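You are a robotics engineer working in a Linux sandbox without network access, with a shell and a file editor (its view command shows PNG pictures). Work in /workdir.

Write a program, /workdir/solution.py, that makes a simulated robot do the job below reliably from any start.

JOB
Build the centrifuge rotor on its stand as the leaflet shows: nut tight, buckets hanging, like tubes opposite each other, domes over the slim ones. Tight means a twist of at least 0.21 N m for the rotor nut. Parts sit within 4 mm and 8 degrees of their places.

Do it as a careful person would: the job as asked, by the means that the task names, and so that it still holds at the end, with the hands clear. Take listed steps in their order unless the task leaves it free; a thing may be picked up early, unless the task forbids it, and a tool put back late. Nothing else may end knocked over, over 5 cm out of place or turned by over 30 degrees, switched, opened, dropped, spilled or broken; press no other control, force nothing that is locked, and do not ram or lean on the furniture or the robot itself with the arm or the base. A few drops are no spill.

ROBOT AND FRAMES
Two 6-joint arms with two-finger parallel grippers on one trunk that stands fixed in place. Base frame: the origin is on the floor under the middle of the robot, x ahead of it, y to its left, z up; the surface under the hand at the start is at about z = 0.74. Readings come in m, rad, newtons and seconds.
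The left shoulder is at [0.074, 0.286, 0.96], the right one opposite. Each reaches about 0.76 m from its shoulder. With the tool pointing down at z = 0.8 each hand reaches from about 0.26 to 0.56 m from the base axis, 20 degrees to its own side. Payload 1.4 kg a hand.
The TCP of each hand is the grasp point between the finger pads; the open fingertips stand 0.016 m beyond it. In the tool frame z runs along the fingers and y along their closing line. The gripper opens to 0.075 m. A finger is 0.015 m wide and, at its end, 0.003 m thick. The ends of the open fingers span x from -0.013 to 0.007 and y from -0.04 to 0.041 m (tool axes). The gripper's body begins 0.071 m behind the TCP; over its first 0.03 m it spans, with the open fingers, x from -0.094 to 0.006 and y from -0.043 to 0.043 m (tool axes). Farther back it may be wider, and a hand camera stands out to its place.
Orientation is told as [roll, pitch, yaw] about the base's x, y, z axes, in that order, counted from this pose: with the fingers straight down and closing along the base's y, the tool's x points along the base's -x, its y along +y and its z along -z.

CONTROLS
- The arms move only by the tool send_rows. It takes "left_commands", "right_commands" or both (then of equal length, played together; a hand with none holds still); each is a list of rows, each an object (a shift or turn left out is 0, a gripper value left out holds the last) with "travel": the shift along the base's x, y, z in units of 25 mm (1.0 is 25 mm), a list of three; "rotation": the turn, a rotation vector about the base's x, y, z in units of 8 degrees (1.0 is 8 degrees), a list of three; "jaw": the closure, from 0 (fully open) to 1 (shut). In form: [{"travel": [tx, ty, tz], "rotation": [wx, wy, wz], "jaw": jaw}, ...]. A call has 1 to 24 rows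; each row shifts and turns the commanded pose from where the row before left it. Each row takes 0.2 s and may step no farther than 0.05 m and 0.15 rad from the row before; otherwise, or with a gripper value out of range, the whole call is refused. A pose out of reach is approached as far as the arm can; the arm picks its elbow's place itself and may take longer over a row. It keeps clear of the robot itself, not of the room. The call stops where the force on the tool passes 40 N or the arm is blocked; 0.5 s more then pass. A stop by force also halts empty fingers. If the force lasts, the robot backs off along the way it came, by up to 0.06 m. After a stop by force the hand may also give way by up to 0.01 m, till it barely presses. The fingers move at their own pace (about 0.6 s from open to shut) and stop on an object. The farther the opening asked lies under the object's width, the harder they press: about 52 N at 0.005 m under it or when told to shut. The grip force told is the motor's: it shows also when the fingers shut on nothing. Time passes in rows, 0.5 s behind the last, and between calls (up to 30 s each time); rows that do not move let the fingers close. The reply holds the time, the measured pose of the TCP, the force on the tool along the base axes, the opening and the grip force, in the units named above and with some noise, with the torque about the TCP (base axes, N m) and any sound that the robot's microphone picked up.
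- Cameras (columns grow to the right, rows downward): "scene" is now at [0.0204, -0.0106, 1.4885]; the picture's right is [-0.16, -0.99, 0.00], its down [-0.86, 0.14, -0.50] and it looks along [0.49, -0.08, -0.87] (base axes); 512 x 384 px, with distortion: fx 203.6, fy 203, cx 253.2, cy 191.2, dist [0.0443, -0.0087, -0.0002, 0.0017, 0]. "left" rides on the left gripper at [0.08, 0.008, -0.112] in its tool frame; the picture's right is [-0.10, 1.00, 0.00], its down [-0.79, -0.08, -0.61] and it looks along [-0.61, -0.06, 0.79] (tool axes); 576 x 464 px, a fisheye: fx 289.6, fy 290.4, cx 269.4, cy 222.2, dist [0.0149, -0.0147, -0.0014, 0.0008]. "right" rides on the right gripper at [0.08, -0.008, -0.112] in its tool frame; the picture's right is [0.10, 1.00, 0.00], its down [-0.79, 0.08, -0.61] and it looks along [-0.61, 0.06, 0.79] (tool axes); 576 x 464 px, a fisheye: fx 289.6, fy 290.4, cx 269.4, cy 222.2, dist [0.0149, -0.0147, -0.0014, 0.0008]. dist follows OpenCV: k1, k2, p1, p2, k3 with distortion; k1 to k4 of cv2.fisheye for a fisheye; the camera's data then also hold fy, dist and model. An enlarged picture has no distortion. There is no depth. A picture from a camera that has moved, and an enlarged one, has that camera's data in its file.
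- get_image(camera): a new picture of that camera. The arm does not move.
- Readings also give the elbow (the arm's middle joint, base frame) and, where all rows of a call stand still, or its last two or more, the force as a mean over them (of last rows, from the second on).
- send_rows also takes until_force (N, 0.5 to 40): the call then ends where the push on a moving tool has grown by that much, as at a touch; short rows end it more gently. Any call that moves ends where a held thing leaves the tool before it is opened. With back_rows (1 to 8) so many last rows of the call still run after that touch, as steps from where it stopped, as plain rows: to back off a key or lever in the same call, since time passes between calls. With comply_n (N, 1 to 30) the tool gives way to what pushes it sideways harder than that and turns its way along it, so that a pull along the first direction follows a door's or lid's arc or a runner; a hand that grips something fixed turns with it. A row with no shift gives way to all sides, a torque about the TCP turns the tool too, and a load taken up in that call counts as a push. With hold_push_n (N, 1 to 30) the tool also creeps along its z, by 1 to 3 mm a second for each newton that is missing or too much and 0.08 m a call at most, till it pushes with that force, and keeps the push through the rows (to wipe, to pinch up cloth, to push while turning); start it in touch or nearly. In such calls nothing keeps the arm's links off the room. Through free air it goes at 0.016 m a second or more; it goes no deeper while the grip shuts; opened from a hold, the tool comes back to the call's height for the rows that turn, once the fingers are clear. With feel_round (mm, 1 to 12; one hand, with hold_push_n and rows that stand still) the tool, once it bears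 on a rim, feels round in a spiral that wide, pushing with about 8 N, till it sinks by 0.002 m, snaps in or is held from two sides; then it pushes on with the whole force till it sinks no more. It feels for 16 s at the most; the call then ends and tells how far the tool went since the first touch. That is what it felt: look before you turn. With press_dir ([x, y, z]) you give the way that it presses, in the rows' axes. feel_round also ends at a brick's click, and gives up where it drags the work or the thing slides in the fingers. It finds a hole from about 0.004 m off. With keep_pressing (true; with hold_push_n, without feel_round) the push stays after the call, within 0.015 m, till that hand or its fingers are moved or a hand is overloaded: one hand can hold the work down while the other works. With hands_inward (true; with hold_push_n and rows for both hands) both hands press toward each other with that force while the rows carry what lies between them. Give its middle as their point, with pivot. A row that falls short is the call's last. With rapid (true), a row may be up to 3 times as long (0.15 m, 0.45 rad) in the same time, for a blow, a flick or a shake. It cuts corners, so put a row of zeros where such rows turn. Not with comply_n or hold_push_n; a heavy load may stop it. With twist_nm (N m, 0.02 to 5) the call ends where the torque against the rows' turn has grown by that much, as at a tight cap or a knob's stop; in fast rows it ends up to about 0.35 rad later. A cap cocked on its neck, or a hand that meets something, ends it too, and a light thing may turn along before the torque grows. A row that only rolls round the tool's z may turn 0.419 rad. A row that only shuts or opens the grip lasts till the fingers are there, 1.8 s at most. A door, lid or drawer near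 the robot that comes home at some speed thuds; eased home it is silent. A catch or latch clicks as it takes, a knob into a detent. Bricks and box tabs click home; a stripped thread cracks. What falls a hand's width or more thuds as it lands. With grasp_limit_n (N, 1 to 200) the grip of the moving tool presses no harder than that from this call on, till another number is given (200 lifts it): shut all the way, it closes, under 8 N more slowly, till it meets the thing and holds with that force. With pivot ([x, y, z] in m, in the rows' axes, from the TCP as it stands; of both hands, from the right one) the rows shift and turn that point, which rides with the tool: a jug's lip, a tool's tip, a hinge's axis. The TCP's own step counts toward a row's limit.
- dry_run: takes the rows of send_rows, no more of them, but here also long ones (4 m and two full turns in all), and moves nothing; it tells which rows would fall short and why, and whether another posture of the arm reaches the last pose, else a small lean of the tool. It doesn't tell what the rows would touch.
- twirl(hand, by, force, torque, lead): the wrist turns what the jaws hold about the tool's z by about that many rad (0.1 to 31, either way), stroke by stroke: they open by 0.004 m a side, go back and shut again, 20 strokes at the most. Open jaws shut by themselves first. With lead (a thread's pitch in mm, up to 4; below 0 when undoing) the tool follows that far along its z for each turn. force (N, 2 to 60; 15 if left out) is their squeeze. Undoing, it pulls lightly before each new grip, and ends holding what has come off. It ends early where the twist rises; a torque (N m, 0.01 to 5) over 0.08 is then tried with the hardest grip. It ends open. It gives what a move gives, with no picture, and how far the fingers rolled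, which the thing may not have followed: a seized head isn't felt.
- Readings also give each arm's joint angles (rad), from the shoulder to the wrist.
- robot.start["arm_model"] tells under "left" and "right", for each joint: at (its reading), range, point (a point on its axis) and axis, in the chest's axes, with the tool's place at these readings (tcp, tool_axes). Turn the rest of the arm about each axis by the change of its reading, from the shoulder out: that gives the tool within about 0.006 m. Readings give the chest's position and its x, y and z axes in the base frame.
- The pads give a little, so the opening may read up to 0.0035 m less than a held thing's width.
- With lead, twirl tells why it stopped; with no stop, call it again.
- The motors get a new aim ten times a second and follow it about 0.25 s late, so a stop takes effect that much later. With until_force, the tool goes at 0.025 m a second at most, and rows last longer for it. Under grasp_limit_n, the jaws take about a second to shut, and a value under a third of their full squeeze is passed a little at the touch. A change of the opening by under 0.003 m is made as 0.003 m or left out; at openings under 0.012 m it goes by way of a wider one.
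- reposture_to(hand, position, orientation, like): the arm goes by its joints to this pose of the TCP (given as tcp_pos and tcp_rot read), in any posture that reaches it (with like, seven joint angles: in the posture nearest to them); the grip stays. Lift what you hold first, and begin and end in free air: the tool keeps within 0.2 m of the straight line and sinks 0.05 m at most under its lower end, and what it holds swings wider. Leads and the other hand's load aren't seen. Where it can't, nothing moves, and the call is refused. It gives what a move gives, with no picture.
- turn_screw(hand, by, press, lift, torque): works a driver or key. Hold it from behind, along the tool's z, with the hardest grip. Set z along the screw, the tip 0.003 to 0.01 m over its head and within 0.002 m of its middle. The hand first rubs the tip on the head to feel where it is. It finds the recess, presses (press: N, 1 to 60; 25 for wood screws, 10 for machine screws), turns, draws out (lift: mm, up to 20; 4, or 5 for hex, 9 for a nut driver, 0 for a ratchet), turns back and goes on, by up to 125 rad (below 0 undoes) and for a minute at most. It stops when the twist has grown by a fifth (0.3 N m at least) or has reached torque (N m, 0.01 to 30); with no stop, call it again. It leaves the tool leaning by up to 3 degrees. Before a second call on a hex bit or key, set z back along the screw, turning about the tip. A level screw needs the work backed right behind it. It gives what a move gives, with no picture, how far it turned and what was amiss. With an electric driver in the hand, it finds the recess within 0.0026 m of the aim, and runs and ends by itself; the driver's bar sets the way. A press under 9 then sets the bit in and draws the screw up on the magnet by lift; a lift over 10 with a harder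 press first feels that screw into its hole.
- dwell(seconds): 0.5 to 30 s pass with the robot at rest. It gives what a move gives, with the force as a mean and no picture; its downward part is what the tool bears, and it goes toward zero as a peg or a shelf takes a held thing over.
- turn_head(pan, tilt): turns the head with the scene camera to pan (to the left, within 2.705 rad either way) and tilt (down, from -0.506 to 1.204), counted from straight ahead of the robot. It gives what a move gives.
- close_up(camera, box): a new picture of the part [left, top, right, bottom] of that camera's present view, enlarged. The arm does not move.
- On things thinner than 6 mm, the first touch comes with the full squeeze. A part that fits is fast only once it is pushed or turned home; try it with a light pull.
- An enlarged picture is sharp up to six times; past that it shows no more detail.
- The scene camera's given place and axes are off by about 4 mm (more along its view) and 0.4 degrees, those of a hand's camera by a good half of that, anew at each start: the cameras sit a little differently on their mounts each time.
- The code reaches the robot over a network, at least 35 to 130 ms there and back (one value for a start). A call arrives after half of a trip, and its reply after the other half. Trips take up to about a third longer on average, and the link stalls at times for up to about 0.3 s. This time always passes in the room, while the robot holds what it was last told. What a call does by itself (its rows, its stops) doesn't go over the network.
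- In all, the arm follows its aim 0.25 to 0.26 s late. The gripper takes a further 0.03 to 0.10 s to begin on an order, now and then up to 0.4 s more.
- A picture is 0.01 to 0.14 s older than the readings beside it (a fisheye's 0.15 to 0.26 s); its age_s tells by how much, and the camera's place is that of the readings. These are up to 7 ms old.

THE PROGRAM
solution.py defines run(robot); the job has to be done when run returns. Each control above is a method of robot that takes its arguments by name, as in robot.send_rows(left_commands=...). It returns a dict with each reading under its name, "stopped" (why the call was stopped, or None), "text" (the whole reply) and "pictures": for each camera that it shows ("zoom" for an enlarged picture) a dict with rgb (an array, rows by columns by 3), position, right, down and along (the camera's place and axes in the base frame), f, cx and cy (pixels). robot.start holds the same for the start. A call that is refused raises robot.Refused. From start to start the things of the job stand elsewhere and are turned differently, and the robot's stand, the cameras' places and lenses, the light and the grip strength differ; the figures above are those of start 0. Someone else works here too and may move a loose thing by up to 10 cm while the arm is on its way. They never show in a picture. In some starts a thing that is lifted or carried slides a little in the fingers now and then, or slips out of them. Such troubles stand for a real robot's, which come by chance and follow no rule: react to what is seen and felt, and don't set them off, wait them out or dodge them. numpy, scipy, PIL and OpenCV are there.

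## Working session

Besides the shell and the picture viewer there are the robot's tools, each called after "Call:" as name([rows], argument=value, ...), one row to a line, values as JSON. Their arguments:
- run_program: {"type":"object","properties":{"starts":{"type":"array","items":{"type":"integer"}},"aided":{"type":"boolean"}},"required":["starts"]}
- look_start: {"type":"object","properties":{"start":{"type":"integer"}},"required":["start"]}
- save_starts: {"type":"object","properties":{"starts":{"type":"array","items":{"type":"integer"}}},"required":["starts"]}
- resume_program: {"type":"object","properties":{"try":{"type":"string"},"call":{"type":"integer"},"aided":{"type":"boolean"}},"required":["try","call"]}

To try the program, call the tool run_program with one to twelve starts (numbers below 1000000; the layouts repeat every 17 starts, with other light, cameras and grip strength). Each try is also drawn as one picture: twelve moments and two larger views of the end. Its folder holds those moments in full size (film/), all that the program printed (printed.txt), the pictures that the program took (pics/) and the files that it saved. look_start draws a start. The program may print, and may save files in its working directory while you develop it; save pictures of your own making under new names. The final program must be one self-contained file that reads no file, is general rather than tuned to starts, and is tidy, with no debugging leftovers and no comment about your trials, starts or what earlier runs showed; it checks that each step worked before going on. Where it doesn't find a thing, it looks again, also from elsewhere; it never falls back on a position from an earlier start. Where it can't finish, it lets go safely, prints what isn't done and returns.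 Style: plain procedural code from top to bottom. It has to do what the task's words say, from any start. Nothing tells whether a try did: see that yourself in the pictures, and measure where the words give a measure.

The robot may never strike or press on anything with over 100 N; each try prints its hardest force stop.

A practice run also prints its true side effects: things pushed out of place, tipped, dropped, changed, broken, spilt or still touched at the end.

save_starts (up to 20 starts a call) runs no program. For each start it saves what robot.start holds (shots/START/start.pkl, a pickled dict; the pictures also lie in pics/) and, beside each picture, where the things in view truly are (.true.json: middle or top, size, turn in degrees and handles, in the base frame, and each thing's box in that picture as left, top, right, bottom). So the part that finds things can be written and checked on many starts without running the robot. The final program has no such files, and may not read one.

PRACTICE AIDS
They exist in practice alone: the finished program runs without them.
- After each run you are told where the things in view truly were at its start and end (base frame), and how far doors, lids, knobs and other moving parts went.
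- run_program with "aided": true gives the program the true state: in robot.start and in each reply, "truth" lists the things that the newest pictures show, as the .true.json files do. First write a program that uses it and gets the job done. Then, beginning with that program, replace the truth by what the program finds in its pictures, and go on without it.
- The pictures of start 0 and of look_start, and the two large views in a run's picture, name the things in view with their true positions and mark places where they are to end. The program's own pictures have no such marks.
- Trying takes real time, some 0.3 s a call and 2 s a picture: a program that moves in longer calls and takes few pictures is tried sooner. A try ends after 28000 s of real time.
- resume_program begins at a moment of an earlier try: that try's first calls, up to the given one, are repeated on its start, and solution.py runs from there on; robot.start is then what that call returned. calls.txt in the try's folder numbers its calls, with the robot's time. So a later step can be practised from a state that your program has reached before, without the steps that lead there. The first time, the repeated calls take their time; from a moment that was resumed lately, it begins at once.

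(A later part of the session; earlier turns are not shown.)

```bash
cd /workdir; tail -qn1 runs/021_start*/log.txt | tr '\n' ' '; echo; for s in 4 10; do echo start $s; tac runs/021_start$s/log.txt | sed '/^== take c/q' | tac | head -58 | cut -c1-175; done
```

```text
rss 211 cpu 22 rss 210 cpu 58 rss 204 cpu 59 rss 210 cpu 55 rss 211 cpu 63 rss 212 cpu 51 rss 212 cpu 19 rss 211 cpu 60 rss 204 cpu 53 rss 202 cpu 21 rss 210 cpu 25 rss 211 cpu 56 
start 4
== take c199 left bucket score1.15 tilt52 take-55 put-25
  c200 t395 r n17 d[-206.7 -351.8 108.8] r[-9.5 12.1 -62.9] -> [260.6 -448.5 1024.4] F[-0.4 1.4 -0.9] T[0.03 0.00 0.01] w75.0  
  c201 t400 l n18 d[399.2 -237.1 -110.7] r[-18.5 -40.5 -56.2] -> [653.7 240.0 894.6] F[-2.1 -0.2 -0.1] T[-0.01 -0.03 0.00] w64.7  
L202 l f289 corr[-2.5 -0.6 2.8 -0.3 -0.2 0.4] st2:76 bl3:67 ye5:59 ye6:43 do8:57 nu9:58 wi10:55 sl11:31 sl12:65 yo13:62 bu14:74 wi15:41 bu17:68 bu18:79
  c203 t402 l n6 d[3.1 -9.3 -43.0] r[-0.0 0.2 -1.2] -> [653.7 230.3 856.4] F[-1.0 -0.8 -0.1] T[0.01 0.02 0.02] w64.7  
L204 l f441 corr[-0.4 -0.6 0.7 -0.0 0.0 0.0] bu14:77 bu17:77 bu18:70
  c205 t404 l n5 d[0.8 1.1 -22.8] r[-0.1 -0.0 0.4] -> [655.1 229.9 834.2] F[-0.3 0.6 -0.1] T[0.03 -0.04 0.01] w64.7  
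L206 l f421 corr[-0.1 -0.4 0.4 0.1 -0.0 0.1] wi10:56 bu14:70 wi15:21 bu17:68 bu18:65
  c207 t406 l n4 d[-1.0 1.4 -2.5] r[0.1 0.2 0.3] -> [653.4 229.5 832.1] F[0.3 -0.1 0.5] T[0.04 0.02 0.00] w64.7  
  c208 t408 l n4 d[0.4 1.5 0.1] r[-0.1 -0.1 0.4] -> [653.7 230.5 829.6] F[0.4 -0.4 -0.1] T[0.00 0.07 0.03] w64.7  
  c209 t409 l n4 d[0.2 0.5 2.5] r[-0.1 -0.1 -0.1] -> [652.6 230.7 829.4] F[-1.4 -0.2 -0.5] T[0.02 0.01 0.01] w64.7  
  c210 t411 l n4 d[1.2 0.2 2.8] r[-0.0 -0.3 -0.2] -> [654.1 231.7 832.6] F[-1.5 0.8 0.8] T[-0.01 -0.01 -0.02] w64.7  
  c211 t412 l n1 d[0.0 0.0 0.0] r[0.0 0.0 0.0] -> [654.2 231.3 832.5] F[-0.8 0.0 -0.5] T[0.01 -0.05 -0.02] w48.2  
== take -> True
== set_in c211 left bucket score1.15 tilt52 take-55 put-25
  c212 t414 l n4 d[-0.2 0.2 24.5] r[0.0 -0.0 0.0] -> [647.0 231.1 839.3] F[-0.8 -0.3 -2.7] T[0.02 -0.03 -0.05] w48.2  
  c213 t415 l n4 d[6.5 0.2 19.1] r[0.1 -2.4 -0.1] -> [655.8 232.3 860.4] F[-0.2 -0.4 -1.8] T[0.01 0.02 0.01] w48.2  
  c214 t419 l n18 d[-143.2 -379.2 122.9] r[-11.9 3.9 31.0] -> [531.1 -128.0 976.2] F[-0.9 1.1 -1.5] T[-0.02 0.00 -0.01] w48.2  
  c215 t421 l n5 d[-2.0 -2.4 -24.7] r[-2.1 0.7 0.4] -> [528.2 -127.7 940.8] F[1.9 -1.6 -1.0] T[0.05 0.02 -0.01] w48.2  
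  c216 t423 l n4 d[0.3 -1.5 11.1] r[-1.4 -0.8 -0.2] -> [527.4 -127.4 946.6] F[0.3 0.1 -1.4] T[-0.01 0.02 0.03] w48.2 stopped in row 4 (left hand): the arm was blocked; the com
L217 l f413 corr[2.3 0.8 -1.8 -0.1 -0.1 -0.0] nu9:100 wi10:86 yo13:86 bu17:69
     held bucket at [538.4 -126.9 896.7] lean[0.9 -0.8] yaw150.8 inhand[-2.3 2.8 9.6 52.5 0.6] ([0.54, -0.12, 0.897], -24.0, 1)
  c218 t425 l n4 d[-1.8 -4.6 -2.0] r[-1.0 -0.7 1.1] -> [527.1 -129.0 938.8] F[1.5 0.6 -1.9] T[0.02 0.05 -0.01] w48.2  stops so far: 1
  c219 t426 l n4 d[1.0 -2.0 3.9] r[-0.8 -0.5 0.6] -> [528.3 -131.1 942.0] F[-1.8 1.6 -1.8] T[0.01 0.00 -0.01] w48.2  stops so far: 1
L220 l f414 corr[0.8 -0.0 -0.1 -0.0 -0.0 0.1] nu9:100 wi10:91 yo13:84 bu17:67
     held bucket at [538.1 -131.7 894.0] lean[0.2 0.1] yaw152.0 inhand[-2.1 2.9 9.3 52.5 0.7] ([0.54, -0.124, 0.894], -22.0, 0)
  c221 t429 l n5 d[-0.4 -0.8 -8.0] r[0.1 -0.2 -0.1] -> [528.6 -132.1 936.0] F[0.7 -0.7 -1.0] T[0.03 0.02 0.02] w48.2  stops so far: 1
  c222 t430 l n5 d[0.1 0.2 -8.1] r[0.1 -0.1 0.1] -> [528.6 -132.4 928.8] F[-0.2 0.6 -0.5] T[-0.01 0.05 -0.04] w48.2  stops so far: 1
  c223 t432 l n5 d[0.0 -0.2 -8.0] r[-0.0 0.0 -0.0] -> [528.5 -133.4 922.4] F[-0.6 0.0 -0.5] T[0.03 0.05 0.00] w48.2  stops so far: 1
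  c224 t434 l n7 d[0.1 -0.5 -24.1] r[-0.0 0.0 -0.0] -> [528.5 -132.7 898.5] F[-0.5 0.2 -0.8] T[0.00 0.01 -0.01] w48.2  stops so far: 1
  c225 t436 l n7 d[0.1 -0.5 -24.1] r[-0.0 0.0 -0.0] -> [528.0 -132.3 874.4] F[-0.7 1.0 -0.6] T[0.04 0.02 -0.02] w48.2  stops so far: 1
  c226 t438 l n5 d[0.1 -0.2 -12.1] r[-0.0 0.0 -0.0] -> [527.9 -132.3 867.1] F[-2.6 -0.2 3.3] T[-0.05 0.16 -0.12] w48.2  stops so far: 1
  c227 t442 l n19 d[0.0 0.0 0.0] r[0.0 0.0 0.0] -> [528.1 -131.4 867.1] F[-1.9 1.7 0.6] T[0.02 0.10 -0.05] w48.2  stops so far: 1
  c228 t444 l n4 d[0.0 -0.1 -4.8] r[-0.0 0.0 -0.0] -> [528.3 -131.6 866.5] F[-2.1 3.1 4.3] T[-0.07 0.16 -0.19] w48.2  stops so far: 1
  c229 t446 l n7 d[-0.6 2.1 102.1] r[0.0 -0.0 -0.0] -> [528.7 -132.1 950.8] F[0.1 0.7 -2.1] T[-0.01 0.00 0.01] w48.2  stops so far: 1
  c230 t447 l n4 d[-0.7 1.1 17.8] r[-0.4 -0.5 0.1] -> [528.0 -133.0 967.3] F[0.0 -1.3 -0.7] T[0.02 0.02 -0.02] w48.2  stops so far: 1
  c231 t449 l n5 d[0.9 1.3 1.1] r[-0.1 0.5 -0.3] -> [528.0 -131.6 971.5] F[-0.3 0.0 -0.6] T[0.01 0.01 -0.02] w48.2  stops so far: 1
  c232 t450 l n5 d[1.0 -0.6 -21.1] r[0.1 0.2 -0.1] -> [528.6 -131.6 950.3] F[0.8 -0.7 -0.3] T[-0.03 0.03 0.01] w48.2  stops so far: 1
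L233 l f398 corr[-1.1 -0.6 -0.7 -0.2 0.1 0.1] nu9:96 wi10:62 yo13:30 bu17:69
     held bucket at [536.4 -132.9 901.7] lean[0.3 0.2] yaw151.5 inhand[-2.1 2.9 9.4 52.5 0.7] ([0.538, -0.127, 0.902], -22.0, 0)
  c234 t452 l n4 d[1.9 1.7 -6.9] r[0.2 -0.2 0.6] -> [529.6 -130.3 943.8] F[0.1 -0.5 -1.1] T[0.01 0.01 0.00] w48.2  stops so far: 1
L235 l f410 corr[-0.3 -0.4 0.1 -0.1 -0.0 0.1] nu9:100 wi10:89 yo13:88 bu17:67
     held bucket at [538.3 -131.2 896.0] lean[0.0 0.0] yaw151.7 inhand[-2.1 2.9 9.3 52.6 0.7] ([0.54, -0.125, 0.896], -22.0, 0)
  c236 t455 l n5 d[-0.1 -0.3 -8.1] r[-0.0 0.0 0.3] -> [529.1 -131.0 937.5] F[0.1 -1.2 -1.8] T[0.02 0.01 0.04] w48.2  stops so far: 1
  c237 t456 l n5 d[0.1 0.0 -8.1] r[-0.1 0.1 0.4] -> [529.1 -130.3 930.0] F[0.9 -1.0 -1.4] T[-0.03 0.03 -0.01] w48.2  stops so far: 1
  c238 t458 l n5 d[0.0 -0.2 -8.0] r[-0.0 0.0 -0.0] -> [528.9 -130.2 923.9] F[0.1 0.6 -0.4] T[0.03 0.00 -0.01] w48.2  stops so far: 1
  c239 t460 l n7 d[0.1 -0.5 -24.1] r[-0.0 0.0 -0.0] -> [528.1 -130.3 901.4] F[0.2 0.2 -1.4] T[0.02 -0.01 -0.01] w48.2  stops so far: 1
  c240 t462 l n7 d[0.1 -0.5 -24.1] r[-0.0 0.0 -0.0] -> [528.6 -130.0 876.5] F[0.0 -0.2 -0.6] T[0.00 -0.01 0.06] w48.2  stops so far: 1
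  c241 t464 l n5 d[0.1 -0.3 -13.9] r[-0.0 0.0 -0.0] -> [528.4 -130.3 866.9] F[-1.8 0.9 2.1] T[0.00 0.14 -0.14] w48.2  stops so far: 1
  c242 t468 l n19 d[0.0 0.0 0.0] r[0.0 0.0 0.0] -> [528.5 -130.6 867.1] F[-2.1 0.7 -0.3] T[-0.05 0.08 -0.08] w48.2  stops so far: 1
  c243 t469 l n4 d[0.0 -0.1 -4.4] r[-0.0 0.0 -0.0] -> [528.3 -130.9 866.9] F[-2.1 1.9 3.3] T[-0.06 0.15 -0.16] w48.2  stops so far: 1
  c244 t471 l n7 d[-0.5 2.2 102.1] r[0.0 -0.0 -0.0] -> [528.9 -130.7 951.9] F[-0.6 0.5 -2.5] T[-0.02 0.01 -0.04] w48.2  stops so far: 1
  c245 t473 l n4 d[-0.8 0.4 17.1] r[-0.5 -0.5 0.0] -> [528.5 -130.5 967.5] F[0.4 -0.5 -1.6] T[-0.01 -0.02 -0.02] w48.2  stops so far: 1
  c246 t474 l n5 d[0.7 -0.2 1.4] r[0.2 0.0 -0.2] -> [528.9 -130.4 969.5] F[-0.3 0.9 -1.4] T[-0.02 0.03 0.02] w48.2  stops so far: 1
  c247 t476 l n4 d[0.5 -0.8 -18.8] r[0.3 0.2 -0.4] -> [528.5 -130.9 956.1] F[1.1 -0.9 -1.1] T[0.00 0.00 0.01] w48.2  stops so far: 1
  c248 t477 l n4 d[0.7 0.1 -5.3] r[-0.0 -0.0 -0.1] -> [529.8 -130.7 950.5] F[1.0 -0.2 -1.0] T[0.02 0.08 0.03] w48.2  stops so far: 1
L249 l f397 corr[0.0 0.5 -0.0 -0.0 -0.0 0.1] nu9:100 wi10:92 yo13:85 bu17:69
     held bucket at [539.0 -130.4 902.7] lean[-0.1 -0.0] yaw152.1 inhand[-2.0 2.8 9.2 52.6 0.6] ([0.541, -0.124, 0.903], -21.0, 0)
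start 10
== take c240 left bucket score1.23 tilt44 take30 put-25
  c241 t460 r n19 d[-208.0 -421.2 97.9] r[-11.4 12.7 -71.3] -> [262.2 -449.5 1023.7] F[-0.8 1.4 0.3] T[-0.04 0.00 0.01] w74.7  
  c242 t464 l n17 d[414.1 -83.7 -117.3] r[8.5 -35.4 28.8] -> [666.8 348.9 895.7] F[-2.4 0.3 -0.2] T[-0.02 0.00 -0.01] w64.9  
L243 l f289 corr[-0.5 2.1 2.9 0.1 -0.1 0.1] bu17:76
  c244 t466 l n6 d[-0.3 -5.3 -43.7] r[0.2 0.2 0.2] -> [667.7 345.2 859.7] F[-0.3 0.5 0.7] T[0.03 0.05 -0.01] w64.9  
L245 l f479 corr[-0.3 -0.2 0.4 -0.0 -0.1 0.1] bu17:79
  c246 t468 l n5 d[-1.7 0.9 -25.5] r[0.2 0.3 0.1] -> [668.4 346.0 835.0] F[-0.4 0.2 0.3] T[-0.02 0.02 -0.03] w64.9  
L247 l f469 corr[-0.4 -0.1 -0.2 -0.0 -0.1 0.0] bu17:81
  c248 t470 l n4 d[-2.3 -0.0 -2.1] r[-0.1 -0.0 -0.3] -> [665.0 345.7 828.6] F[0.5 -0.5 -0.5] T[-0.01 -0.01 0.00] w64.9  
  c249 t471 l n4 d[0.7 0.3 4.2] r[-0.1 -0.4 -0.3] -> [663.8 346.3 826.8] F[1.5 -0.4 -0.4] T[0.02 0.05 0.00] w64.9  
  c250 t473 l n4 d[1.9 -0.2 6.0] r[0.1 -0.4 -0.0] -> [664.4 346.4 830.5] F[1.3 -0.7 -0.8] T[0.01 0.01 -0.01] w64.9  
  c251 t474 l n4 d[1.4 -0.3 2.2] r[0.2 -0.1 0.2] -> [667.3 345.8 835.7] F[0.1 0.0 -0.2] T[-0.01 0.00 -0.02] w64.9  
  c252 t476 l n1 d[0.0 0.0 0.0] r[0.0 0.0 0.0] -> [666.3 346.1 834.9] F[-0.2 -1.3 0.6] T[0.03 0.00 -0.01] w48.1  
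== take -> True
== set_in c252 left bucket score1.23 tilt44 take30 put-25
  c253 t477 l n4 d[-0.0 -0.0 22.3] r[-0.0 0.0 0.0] -> [663.0 345.8 847.9] F[4.7 -0.3 -1.9] T[-0.07 0.06 0.00] w48.1  
  c254 t479 l n4 d[3.1 0.5 9.8] r[-0.0 -1.6 0.1] -> [666.1 346.6 855.1] F[0.4 0.4 -2.2] T[-0.01 0.02 0.02] w48.1  
  c255 t483 l n17 d[-94.0 -381.0 118.6] r[0.7 -0.5 -57.2] -> [555.8 -16.1 979.2] F[1.0 -0.3 -1.1] T[-0.03 -0.02 0.02] w48.1  
  c256 t484 l n5 d[-1.3 -1.1 -25.2] r[1.2 0.0 -0.2] -> [552.8 -16.4 954.6] F[0.2 -0.1 -1.4] T[-0.01 0.04 -0.01] w48.1  
L257 l f440 corr[-0.0 -0.6 -1.1 0.0 -0.1 -0.0] nu9:91 wi12:92 bu17:70 yo19:89
     held bucket at [567.5 -27.0 902.9] lean[1.4 1.2] yaw15.0 inhand[-8.4 -0.9 17.5 44.4 2.0] ([0.567, -0.013, 0.903], -153.0, 2)
  c258 t486 l n4 d[-1.3 1.6 -8.1] r[1.3 -1.3 -0.9] -> [550.3 -14.1 936.2] F[1.4 -1.2 -0.6] T[0.00 0.04 0.03] w48.1  
  c259 t488 l n4 d[1.4 -0.8 9.4] r[-0.6 -0.7 0.2] -> [552.3 -16.3 946.3] F[-0.2 0.6 -1.6] T[-0.02 0.00 -0.02] w48.1  
  c260 t489 l n4 d[-0.6 1.1 -1.1] r[0.0 0.3 0.3] -> [552.5 -15.3 947.2] F[-0.4 0.4 -1.4] T[-0.02 0.01 0.01] w48.1  
  c261 t490 l n4 d[-0.8 0.1 -1.9] r[-0.0 0.2 -0.0] -> [552.0 -15.6 946.2] F[1.5 -0.9 -1.7] T[0.01 0.02 -0.01] w48.1  
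L262 l f456 corr[-0.2 -0.1 -0.1 -0.0 -0.0 -0.0] nu9:89 wi12:92 bu17:73 yo19:90
     held bucket at [567.9 -25.0 895.7] lean[-0.3 0.1] yaw14.1 inhand[-8.6 -0.9 17.5 44.3 2.0] ([0.567, -0.011, 0.896], -154.0, 0)
  c263 t492 l n5 d[-0.2 0.6 -8.0] r[0.1 0.3 -0.1] -> [551.9 -14.2 940.2] F[1.2 -0.6 -1.1] T[0.01 0.02 0.05] w48.1  
  c264 t494 l n5 d[-0.2 -0.8 -8.0] r[0.0 0.2 -0.1] -> [552.3 -14.5 937.2] F[0.7 -0.4 -1.0] T[0.00 0.00 0.01] w48.1  
  c265 t498 l n19 d[0.0 0.0 0.0] r[0.0 0.0 0.0] -> [553.3 -14.7 935.3] F[0.9 -0.3 -0.4] T[0.01 0.06 0.02] w48.1  
  c266 t500 l n5 d[-0.0 -0.0 -8.0] r[-0.0 0.0 0.0] -> [552.3 -14.7 928.7] F[-0.4 -1.0 -0.6] T[0.03 0.03 0.00] w48.1  
  c267 t502 l n5 d[-0.0 -0.0 -8.0] r[-0.0 0.0 0.0] -> [551.8 -14.5 920.8] F[-0.2 -0.1 -0.4] T[-0.03 0.04 0.00] w48.1  
  c268 t504 l n7 d[-0.0 -0.1 -24.0] r[-0.0 0.0 -0.0] -> [551.8 -13.0 898.6] F[0.7 0.0 -0.6] T[0.00 0.02 0.00] w48.1  
  c269 t506 l n7 d[-0.0 -0.1 -24.0] r[-0.0 0.0 -0.0] -> [552.1 -13.6 874.4] F[0.4 -0.1 0.0] T[0.04 0.03 0.05] w48.1  
  c270 t507 l n5 d[-0.0 -0.1 -9.1] r[-0.0 0.0 0.0] -> [552.9 -15.2 871.2] F[-1.1 1.3 2.4] T[-0.01 0.03 -0.11] w48.1  
  c271 t509 l n7 d[0.1 0.6 100.2] r[0.0 -0.0 0.0] -> [552.0 -15.1 958.3] F[0.3 1.5 -1.4] T[0.02 0.00 0.00] w48.1  
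  c272 t510 l n4 d[0.8 0.1 13.4] r[-0.7 -0.9 -0.0] -> [553.3 -15.3 968.7] F[-0.4 -0.6 -1.6] T[0.00 0.01 0.00] w48.1  
  c273 t512 l n5 d[-1.6 0.2 2.6] r[0.5 0.2 0.2] -> [552.4 -14.9 972.9] F[-1.9 2.2 -1.9] T[-0.02 -0.01 0.01] w48.1  
  c274 t513 l n4 d[-0.7 -0.3 -19.6] r[0.1 0.5 -0.1] -> [551.8 -14.1 956.7] F[0.7 -1.0 -1.5] T[0.04 0.05 -0.01] w48.1  
L275 l f438 corr[-0.1 0.1 0.2 -0.1 -0.1 0.1] nu9:91 wi12:93 bu17:68 yo19:90
     held bucket at [567.9 -23.4 906.4] lean[-0.2 0.1] yaw14.1 inhand[-8.6 -0.8 17.7 44.2 2.0] ([0.567, -0.009, 0.907], -154.0, 0)
  c276 t515 l n4 d[-0.1 -0.9 -11.5] r[0.1 0.2 -0.1] -> [551.0 -14.4 946.1] F[-0.1 -0.4 -2.0] T[-0.01 0.01 0.01] w48.1  
L277 l f459 corr[0.3 0.1 0.1 -0.0 -0.1 0.1] nu9:91 wi12:92 bu17:70 yo19:91
     held bucket at [567.6 -23.7 895.8] lean[-0.3 0.2] yaw14.0 inhand[-8.7 -0.8 17.7 44.1 2.1] ([0.567, -0.01, 0.896], -154.0, 0)
  c278 t517 l n5 d[0.2 -0.7 -8.0] r[0.2 0.3 -0.1] -> [551.2 -14.6 940.8] F[0.8 0.2 -0.4] T[0.02 0.04 0.00] w48.1  
  c279 t519 l n5 d[0.2 -0.3 -8.0] r[0.3 0.1 0.3] -> [550.7 -14.6 934.1] F[0.1 0.1 -1.1] T[0.01 0.03 0.02] w48.1  
  c280 t520 l n5 d[-0.0 -0.0 -8.0] r[-0.0 0.0 0.0] -> [550.4 -14.5 926.2] F[0.1 -0.6 -1.4] T[0.07 0.03 -0.01] w48.1  
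  c281 t522 l n7 d[-0.0 -0.1 -24.0] r[-0.0 0.0 -0.0] -> [551.3 -15.1 903.3] F[0.2 -0.2 -1.8] T[0.02 0.03 0.01] w48.1  
  c282 t524 l n7 d[-0.0 -0.1 -24.0] r[-0.0 0.0 -0.0] -> [550.8 -15.3 877.7] F[-0.3 -0.3 -0.2] T[0.04 0.03 -0.06] w48.1  
  c283 t526 l n5 d[-0.0 -0.1 -12.2] r[-0.0 0.0 0.0] -> [552.3 -16.4 871.9] F[-1.2 0.6 3.6] T[-0.01 0.06 -0.09] w48.1  
  c284 t530 l n19 d[0.0 0.0 0.0] r[0.0 0.0 0.0] -> [552.5 -16.1 872.1] F[-0.6 0.5 1.9] T[0.00 0.01 -0.03] w48.1  
  c285 t532 l n4 d[-0.0 -0.0 -7.0] r[-0.0 0.0 0.0] -> [552.5 -16.1 871.3] F[-1.7 2.3 5.3] T[-0.03 0.03 -0.15] w48.1  
  c286 t534 l n6 d[0.1 0.5 88.0] r[0.0 -0.0 0.0] -> [551.2 -15.5 938.2] F[-0.2 0.5 -2.1] T[-0.02 0.00 0.00] w48.1  
  c287 t535 l n4 d[1.2 -0.4 21.5] r[-0.6 -1.2 0.2] -> [553.1 -16.1 956.8] F[-0.1 0.4 -1.9] T[-0.01 0.00 0.00] w48.1  
  c288 t536 l n5 d[-1.7 1.2 14.6] r[0.0 0.5 -0.0] -> [551.5 -15.5 977.2] F[-1.7 1.3 -2.6] T[0.00 0.01 -0.04] w48.1  
  c289 t538 l n5 d[-0.2 0.4 -23.9] r[0.2 0.5 -0.1] -> [549.9 -13.5 951.5] F[1.0 -0.5 -0.2] T[0.06 0.04 0.02] w48.1  
L290 l f452 corr[-0.1 -0.2 0.1 -0.0 -0.0 0.0] nu9:31 wi12:63 bu17:69 yo19:48
     held bucket at [565.7 -22.8 900.9] lean[0.1 -0.3] yaw14.1 inhand[-8.7 -0.9 17.7 44.0 1.9] ([0.563, -0.01, 0.9], -154.0, 0)
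```

```bash
cd /workdir && ls && wc -l src/*.py tools/*.py
```

```text
__pycache__
lib.py
main.py
pics
runs
shots
solution.py
src
start0
tools
view
   154 src/a_base.py
   141 src/b_shapes.py
   471 src/c_vision.py
   142 src/d_motion.py
   101 src/e_plan.py
   352 src/f_steps.py
    53 src/z_run.py
     2 tools/build.py
    41 tools/dev.py
    19 tools/e1.py
    11 tools/f1.py
    16 tools/g1.py
    22 tools/g2.py
    21 tools/g3.py
   168 tools/geo.py
    65 tools/hook.py
    25 tools/kin.py
    10 tools/layouts.py
    13 tools/mont.py
    12 tools/r1.py
    22 tools/t_arm.py
    47 tools/t_cal.py
    27 tools/t_col.py
    12 tools/t_dbg.py
    29 tools/t_det.py
    27 tools/t_faint.py
    13 tools/t_finger.py
    30 tools/t_fric.py
    22 tools/t_grp.py
    13 tools/t_near.py
    10 tools/t_off.py
    21 tools/t_plan.py
    13 tools/t_time.py
    17 tools/t_track.py
    17 tools/t_turn.py
    36 tools/t_turn2.py
  2195 total
```

```bash
cd /workdir && cat src/a_base.py src/b_shapes.py
```

```text
"""Builds the swing-out rotor on its stand, guided by the two hand cameras."""
import time

import cv2
import numpy as np
from scipy.linalg import block_diag
from scipy.spatial.transform import Rotation

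MM = 0.001
DEG = np.pi / 180
TABLE = 0.74
UP = np.array([0.0, 0.0, 1.0])
FINGERS_DOWN = np.diag([-1.0, 1.0, -1.0])
SIGN = {'left': 1, 'right': -1}
OVERHEAD = 0.022  # room kept over things on the way
TIGHT = 0.38  # N m on the nut: well over what is asked, well under what turns the stand
MATCH = 0.45  # share of a thing's edges that a picture must show for the thing to count as seen

# The robot, its last readings, the things it knows of and their joint covariance.
world = {}


# ---------------------------------------------------------------- poses

def rotation(vector):
    return Rotation.from_rotvec(vector).as_matrix()


def frame(position, axes=np.eye(3)):
    """A 4 x 4 pose, or a stack of them."""
    position, axes = np.asarray(position, float), np.asarray(axes)
    pose = np.zeros(np.broadcast_shapes(position.shape[:-1], axes.shape[:-2]) + (4, 4))
    pose[..., :3, :3], pose[..., :3, 3], pose[..., 3, 3] = axes, position, 1
    return pose


def turned(angle):
    return rotation(np.multiply.outer(angle, UP))


def tool_axes(tilt, heading):
    """Fingers leaning from straight down toward the heading, closing on a level line."""
    return turned(heading) @ rotation(np.multiply.outer(tilt, [0, -1, 0])) @ FINGERS_DOWN


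def nudged(pose, twist):
    """The pose shifted by twist[:3] and turned about its own origin by twist[3:]."""
    return frame(pose[:3, 3] + twist[:3], rotation(twist[3:]) @ pose[:3, :3])


def twist_between(start, goal):
    turn = Rotation.from_matrix(goal[:3, :3] @ start[:3, :3].T).as_rotvec()
    return np.r_[goal[:3, 3] - start[:3, 3], turn]


def raised(pose, height):
    return frame(pose[..., :3, 3] + height * UP, pose[..., :3, :3])


def placed(pose, points):
    return points @ np.swapaxes(pose[..., :3, :3], -1, -2) + pose[..., None, :3, 3]


def yaw_of(pose):
    return np.arctan2(pose[1, 0] - pose[0, 1], pose[0, 0] + pose[1, 1])


def unit(vectors):
    return vectors / np.maximum(np.linalg.norm(vectors, axis=-1, keepdims=True), 1e-12)


def wrapped(angle, period=2 * np.pi):
    return (angle + period / 2) % period - period / 2


# ---------------------------------------------------------------- the arms

def posture(side, pose):
    """Points and axes of the six joints at a tool pose, and the room left to the arm's limits (about rad)."""
    upper, fore = 0.264, 0.2523
    base = np.array([0.06, 0.3 * SIGN[side], 0.96])
    along = pose[..., :3, 2]
    wrist = pose[..., :3, 3] - 0.044 * pose[..., :3, 0] - 0.1663 * along
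    out = unit((wrist - base) * [1, 1, 0])
    across = np.cross(UP, out)
    sideways = (along * across).sum(-1)
    drop = unit(along - sideways[..., None] * across)
    shoulder, knuckle = base + 0.02 * out, wrist - 0.074 * drop
    far, high = ((knuckle - shoulder) * out).sum(-1), (knuckle - shoulder)[..., 2]
    span = np.hypot(far, high)
    bend = np.arccos(np.clip((span ** 2 - upper ** 2 - fore ** 2) / (2 * upper * fore), -1, 1))
    lean = np.arctan2(far, high) - np.arctan2(fore * np.sin(bend), upper + fore * np.cos(bend))
    elbow = shoulder + upper * (np.sin(lean)[..., None] * out + np.cos(lean)[..., None] * UP)
    pitch = np.arctan2((drop * out).sum(-1), drop[..., 2]) % (2 * np.pi) - lean - bend - 0.2402
    swing = np.cross(across, drop)
    roll = np.arccos(np.clip((swing * pose[..., :3, 0]).sum(-1), -1, 1))
    camera = pose[..., :3, 3] + 0.087 * pose[..., :3, 0] - 0.121 * along
    off_trunk = np.maximum(camera[..., 0] - 0.177, camera[..., 2] - 0.878)
    room = np.min([8 * (0.51 - span), 15 * off_trunk, 2.9 - bend, 1.53 + lean, 1.53 - abs(pitch),
                   1.5 - np.arcsin(np.minimum(abs(sideways), 1)), 2.05 - roll], axis=0)
    return [base, shoulder, elbow, knuckle, wrist, wrist], [UP, across, across, across, swing, along], room


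# Spread of what parts the true tool from its readings: joint offsets, sag under gravity, shift and
# turn of the arm's base, of the tool, and a rest that belongs to the present posture alone.
ARM_SPREAD = np.r_[np.array([1, 1, 1, 3, 1.5, 2]) * DEG, [0.025] * 3,
                   np.repeat([20 * MM, 0.4 * DEG, 3 * MM, 0.5 * DEG, 1.0 * MM, 0.15 * DEG], 3)]
ARM_SIZE = len(ARM_SPREAD)
ARM_SLOT = {'left': slice(0, ARM_SIZE), 'right': slice(ARM_SIZE, 2 * ARM_SIZE)}


def error_basis(side, reading):
    """How each of an arm's error terms moves the tool at this reading (6 x ARM_SIZE)."""
    points, axes, _ = posture(side, reading)
    turns = np.array([np.r_[np.cross(axis, reading[:3, 3] - point), axis]
                      for point, axis in zip(points + points[:1] * 3, axes + list(np.eye(3)))]).T
    sag = -turns[:, 1:4] * turns[2, 1:4]
    return np.hstack([turns[:, :6], sag, np.eye(6, 3), turns[:, 6:], np.kron(np.eye(2), reading[:3, :3]), np.eye(6)])


def arm_covariance(side):
    """Before any picture: the error terms may be large, but together they shift the tool by little."""
    cov = np.diag(ARM_SPREAD ** 2)
    shift = error_basis(side, frame([0.38, 0.2 * SIGN[side], 0.92], tool_axes(0.3, 0)))[:3]
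    return cov - cov @ shift.T @ np.linalg.solve(shift @ cov @ shift.T + (7 * MM) ** 2 * np.eye(3), shift @ cov)


def true_pose(side, reading):
    return nudged(reading, error_basis(side, reading) @ world['errors'][ARM_SLOT[side]])


def reading_for(side, pose):
    """The reading at which the tool truly has this pose."""
    reading = pose
    for _ in range(4):
        reading = nudged(reading, twist_between(true_pose(side, reading), pose))
    return reading


def note(reply):
    world['reply'] = reply
    for side in SIGN:
        axes = Rotation.from_euler('xyz', reply[side + '_tcp_rot']).as_matrix() @ FINGERS_DOWN
        world['reading'][side] = frame(reply[side + '_tcp_pos'] + axes @ world['bias'][side], axes)


def tool_now(side):
    return true_pose(side, world['reading'][side])


def opening(side):
    return world['reply'][side + '_grip_width']


# ---------------------------------------------------------------- shapes of the parts (mm, from the foot's middle)

def line(start, end, gap=3.5):
    """Points on a straight edge, each followed by its direction."""
    start, end = np.array(start, float), np.array(end, float)
    count = max(2, round(np.linalg.norm(end - start) / gap))
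    share = 0.06 + 0.88 * (np.arange(count) + 0.5) / count
    return np.c_[(start + share[:, None] * (end - start)) * MM, np.tile(unit(end - start), (count, 1))]


def ring(radius, height, gap=3.5):
    angle = np.linspace(0, 2 * np.pi, max(12, round(2 * np.pi * radius / gap)), endpoint=False)
    x, y = np.cos(angle), np.sin(angle)
    return np.c_[radius * MM * x, radius * MM * y, height * MM + 0 * x, -y, x, 0 * x]


def outline(eye, radius, foot, top, gap=3.5):
    """The two sides of an upright cylinder as the eye sees them."""
    sides = [np.zeros((0, 6))]
    for sign in (1, -1) if np.hypot(*eye[:2]) > 1.3 * radius * MM else ():
        angle = np.arctan2(eye[1], eye[0]) + sign * np.arccos(radius * MM / np.hypot(*eye[:2]))
        rim = radius * np.array([np.cos(angle), np.sin(angle), 0])
        sides.append(line(rim + foot * UP, rim + top * UP, gap))
    return np.vstack(sides)


def moved(pose, edges):
    return np.c_[placed(pose, edges[:, :3]), edges[:, 3:] @ pose[:3, :3].T]


def copies(edges, matrices):
    return np.vstack([moved(frame([0, 0, 0], matrix), np.vstack(edges)) for matrix in matrices])


def patch(toward, sideways, heights):
    """Points (toward the camera, sideways, up) where a part is tried for its colour."""
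    return np.array([[x, y, z] for x in toward for y in sideways for z in heights]) * MM


def shape(radius, height, edges, walls, boxes=(), keys=(), period=0, marks=(), clear=None, pins=()):
    """walls: upright cylinders (radius, foot, top). boxes: pairs of opposite corners. pins: poses of trunnion pins.

    keys are the edges that tell the part's turn, which repeats with the period.
    marks pair a colour with points that have it; the clear points do not have the first of these colours.
    """
    return dict(radius=radius * MM, height=height * MM, edges=np.vstack(edges), walls=np.reshape(walls, (-1, 3)) * MM,
                boxes=np.sort(np.reshape(boxes, (-1, 2, 3)), axis=1) * MM, keys=np.reshape(keys, (-1, 6)),
                period=period, marks=marks, clear=clear, pins=pins)


QUARTERS = [turned(k * np.pi / 2) for k in range(4)]
EIGHTHS = QUARTERS + [quarter @ np.diag([1, -1, 1]) for quarter in QUARTERS]


def stand_shape():
    square = [line([8, 8, 85], [8, 8, 109.5], 2), line([8, -8, 109.5], [8, 8, 109.5], 2),
              line([8, -8, 84.8], [8, 8, 84.8], 2), line([6, -6, 112.7], [6, 6, 112.7], 2)]
    return shape(59.5, 129, [ring(59.5, 0.3, 6), ring(59.5, 19.2, 6), ring(17.9, 19.5), ring(17.8, 84.7)],
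                 [(59.5, 0, 19.2), (17.9, 19.5, 84.7), (4, 113, 128.5)],
                 [[-8, -8, 85], [8, 8, 109.5], [-6, -6, 109.5], [6, 6, 112.7]], copies(square, QUARTERS), np.pi / 2,
                 [('teal', np.r_[patch([-12, 12], [-52, -40, 40, 52], [20]), patch([35, 50], [-20, 0, 20], [20])])],
                 np.r_[patch([0], [-70, 70], [10]), patch([70], [0], [0])])


def yoke_shape():
    inner, outer, top = 28.1, 36.65, 17.7
    arm = []
    for y in (inner, outer):
        arm += [line([outer, y, top], [65.8, y, top], 6), line([outer, y, 0], [91.7, y, 0], 6),
                line([69.3, y, 7.8], [80.3, y, 7.8], 5), line([69.3, y, 7.8], [69.3, y, 14]), line([80.3, y, 7.8], [80.3, y, 14]),
                line([84, y, top], [91.7, y, top]), line([91.7, y, 0], [91.7, y, top], 6)]
    arm += [line([x, inner, z], [x, outer, z]) for x, z in ((91.7, top), (91.7, 0), (84, top), (65.8, top))]
    arm += [line([outer, 0, z], [outer, inner, z], 6) for z in (0, top)] + [line([8.3, 0, 29.8], [8.3, 8.3, 29.8])]
    blocks = np.array([[[start, inner, 0], [end, outer, z]] for start, end, z in
                       ((outer, 66, top), (66, 69.3, 14), (69.3, 80.3, 7.8), (80.3, 84, 14), (84, 91.7, top))])
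    boxes = np.vstack([[[[-outer, -outer, 0], [outer, outer, top]]]] + [blocks @ matrix.T for matrix in EIGHTHS])
    return shape(99, 30, [ring(20.9, 29.8)], [(20.9, top, 29.8)], boxes, copies(arm, EIGHTHS), np.pi / 2,
                 [('slate', np.r_[ring(34, 18, 12), ring(18, 30, 9)][:, :3])], ring(115, 0, 40)[:, :3])


def bucket_shape():
    pins = [frame([0, 0, 68 * MM], rotation([turn, 0, 0])) for turn in (-np.pi / 2, np.pi / 2)]
    keys = np.vstack([moved(pin, np.r_[ring(4, 39, 1.5), ring(9, 26.7, 2.5)]) for pin in pins])
    return shape(24.9, 87.8, [ring(24.9, 87.8, 5), ring(23, 87.8, 1.8), ring(24.4, 0.7, 5)], [(24.9, 1, 87.8)],
                 [[-3, -38, 65], [3, 38, 71]], keys, np.pi,
                 [('shade', ring(16, 88, 8)[:, :3]), ('grey', patch([22], [-14, 0, 14], [10, 30, 50]))],
                 ring(30, 88, 14)[:, :3], pins)


def adapter_shape(bore, colour):
    marks = np.r_[patch([15], [-15, 0, 15], [6, 30, 55, 80]), ring(19, 95, 15)[:, :3]]
    return shape(21.2, 94.7, [ring(21.25, 94.7), ring(bore, 94.7), ring(20.2, 0.5)], [(21.2, 3, 94.7)], marks=[(colour, marks)],
                 clear=np.r_[patch([0], [-28, 28], [15, 80]), patch([30], [0], [0]), patch([-30], [0], [95])])


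def tube_shape(cap, body, colour):
    return shape(cap, 117.3, [ring(cap, 117.3, 2.5), ring(cap, 106.6, 2.5)], [(cap, 106.6, 117.3), (body, 20, 106.6)],
                 marks=[(colour, np.r_[ring(0.6 * cap, 117), ring(0.6 * cap, 111)][:, :3]),
                        ('orange', patch([22], [-25, -12, 0, 12, 25], [30, 50]))],
                 clear=np.r_[patch([0], [-cap - 6, cap + 6], [113]), patch([body], [0], [85, 95]), patch([-cap - 8], [0], [120])])


def nut_shape():
    return shape(15.4, 18.9, [ring(15.45, 18.9, 2), ring(15.4, 4.7, 2), ring(4.2, 18.9, 2)], [(15.35, 4.7, 18.9)],
                 marks=[('red', ring(11, 17)[:, :3])], clear=ring(25, 11, 12)[:, :3])


def dome_shape():
    return shape(28.6, 60.2, [ring(28.6, 1.2), ring(28.6, 8.3), ring(25.5, 55.8, 8), ring(21.9, 60.2)], [(28.6, 1, 8.3), (25.5, 8.3, 56)],
                 marks=[('smoke', np.r_[ring(18, 58, 9)[:, :3], patch([18], [-14, 0, 14], [20, 35])])],
                 clear=np.r_[patch([0], [-33, 33], [20, 50]), patch([36], [0], [0]), patch([-34], [0], [58])])


# A finger from the tip back: tool z, tool x of the edge away from the camera, thickness.
FINGER = np.array([[16, -4.5, 2.5], [0, -17, 4.9], [-10, -23, 6.8], [-20, -30, 10], [-30, -36, 14.5],
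                   [-40, -43, 18.6], [-50, -53, 23.5]])


def fingers_shape():
    """The outline of the wide-open fingers as their own camera sees it, in the tool frame."""
    inner = [[x, 37.5, z] for z, x, _ in FINGER[:6]]
    outer = [[6, 37.5 + thickness, z] for z, _, thickness in FINGER[:6]]
    edges = [line(a, b, 2) for path in (inner, outer) for a, b in zip(path, path[1:])]
    return shape(0, 0, [copies(edges, EIGHTHS[::4])], [])


SHAPES = {'fingers': fingers_shape(), 'stand': stand_shape(), 'yoke': yoke_shape(), 'nut': nut_shape(),
          'bucket': bucket_shape(), 'dome': dome_shape(),
          'yellow adapter': adapter_shape(10.25, 'yellow'), 'blue adapter': adapter_shape(16.4, 'blue'),
          'slim tube': tube_shape(10.7, 7.9, 'yellow'), 'wide tube': tube_shape(17.05, 13.85, 'blue')}
COUNTS = {'stand': 1, 'blue adapter': 2, 'yellow adapter': 2, 'yoke': 1, 'dome': 2, 'nut': 1, 'bucket': 4,
          'wide tube': 2, 'slim tube': 2}

# Least and most (brightness, red over green, blue over green), as logarithms against the table's own colour.
COLOURS = {'teal': ((-2, -0.7, 0.08), (0.3, -0.29, 0.29)), 'blue': ((-2.5, -1, 0.26), (0.2, -0.12, 1)),
           'yellow': ((-2, 0.03, -2.5), (0.4, 0.27, -0.38)), 'red': ((-2, 0.45, -0.22), (0.3, 2.5, 0.3)),
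           'orange': ((-2, 0.3, -1.2), (0.2, 0.95, -0.24)),
           'slate': ((-1.6, -0.11, 0.055), (-0.15, 0.01, 0.24)), 'smoke': ((-1.2, -0.28, 0.05), (0.1, -0.1, 0.22)),
           'shade': ((-2.5, -0.11, 0.035), (-0.3, 0.03, 0.22)), 'grey': ((-0.9, -0.06, -0.04), (-0.03, 0.03, 0.05))}
```

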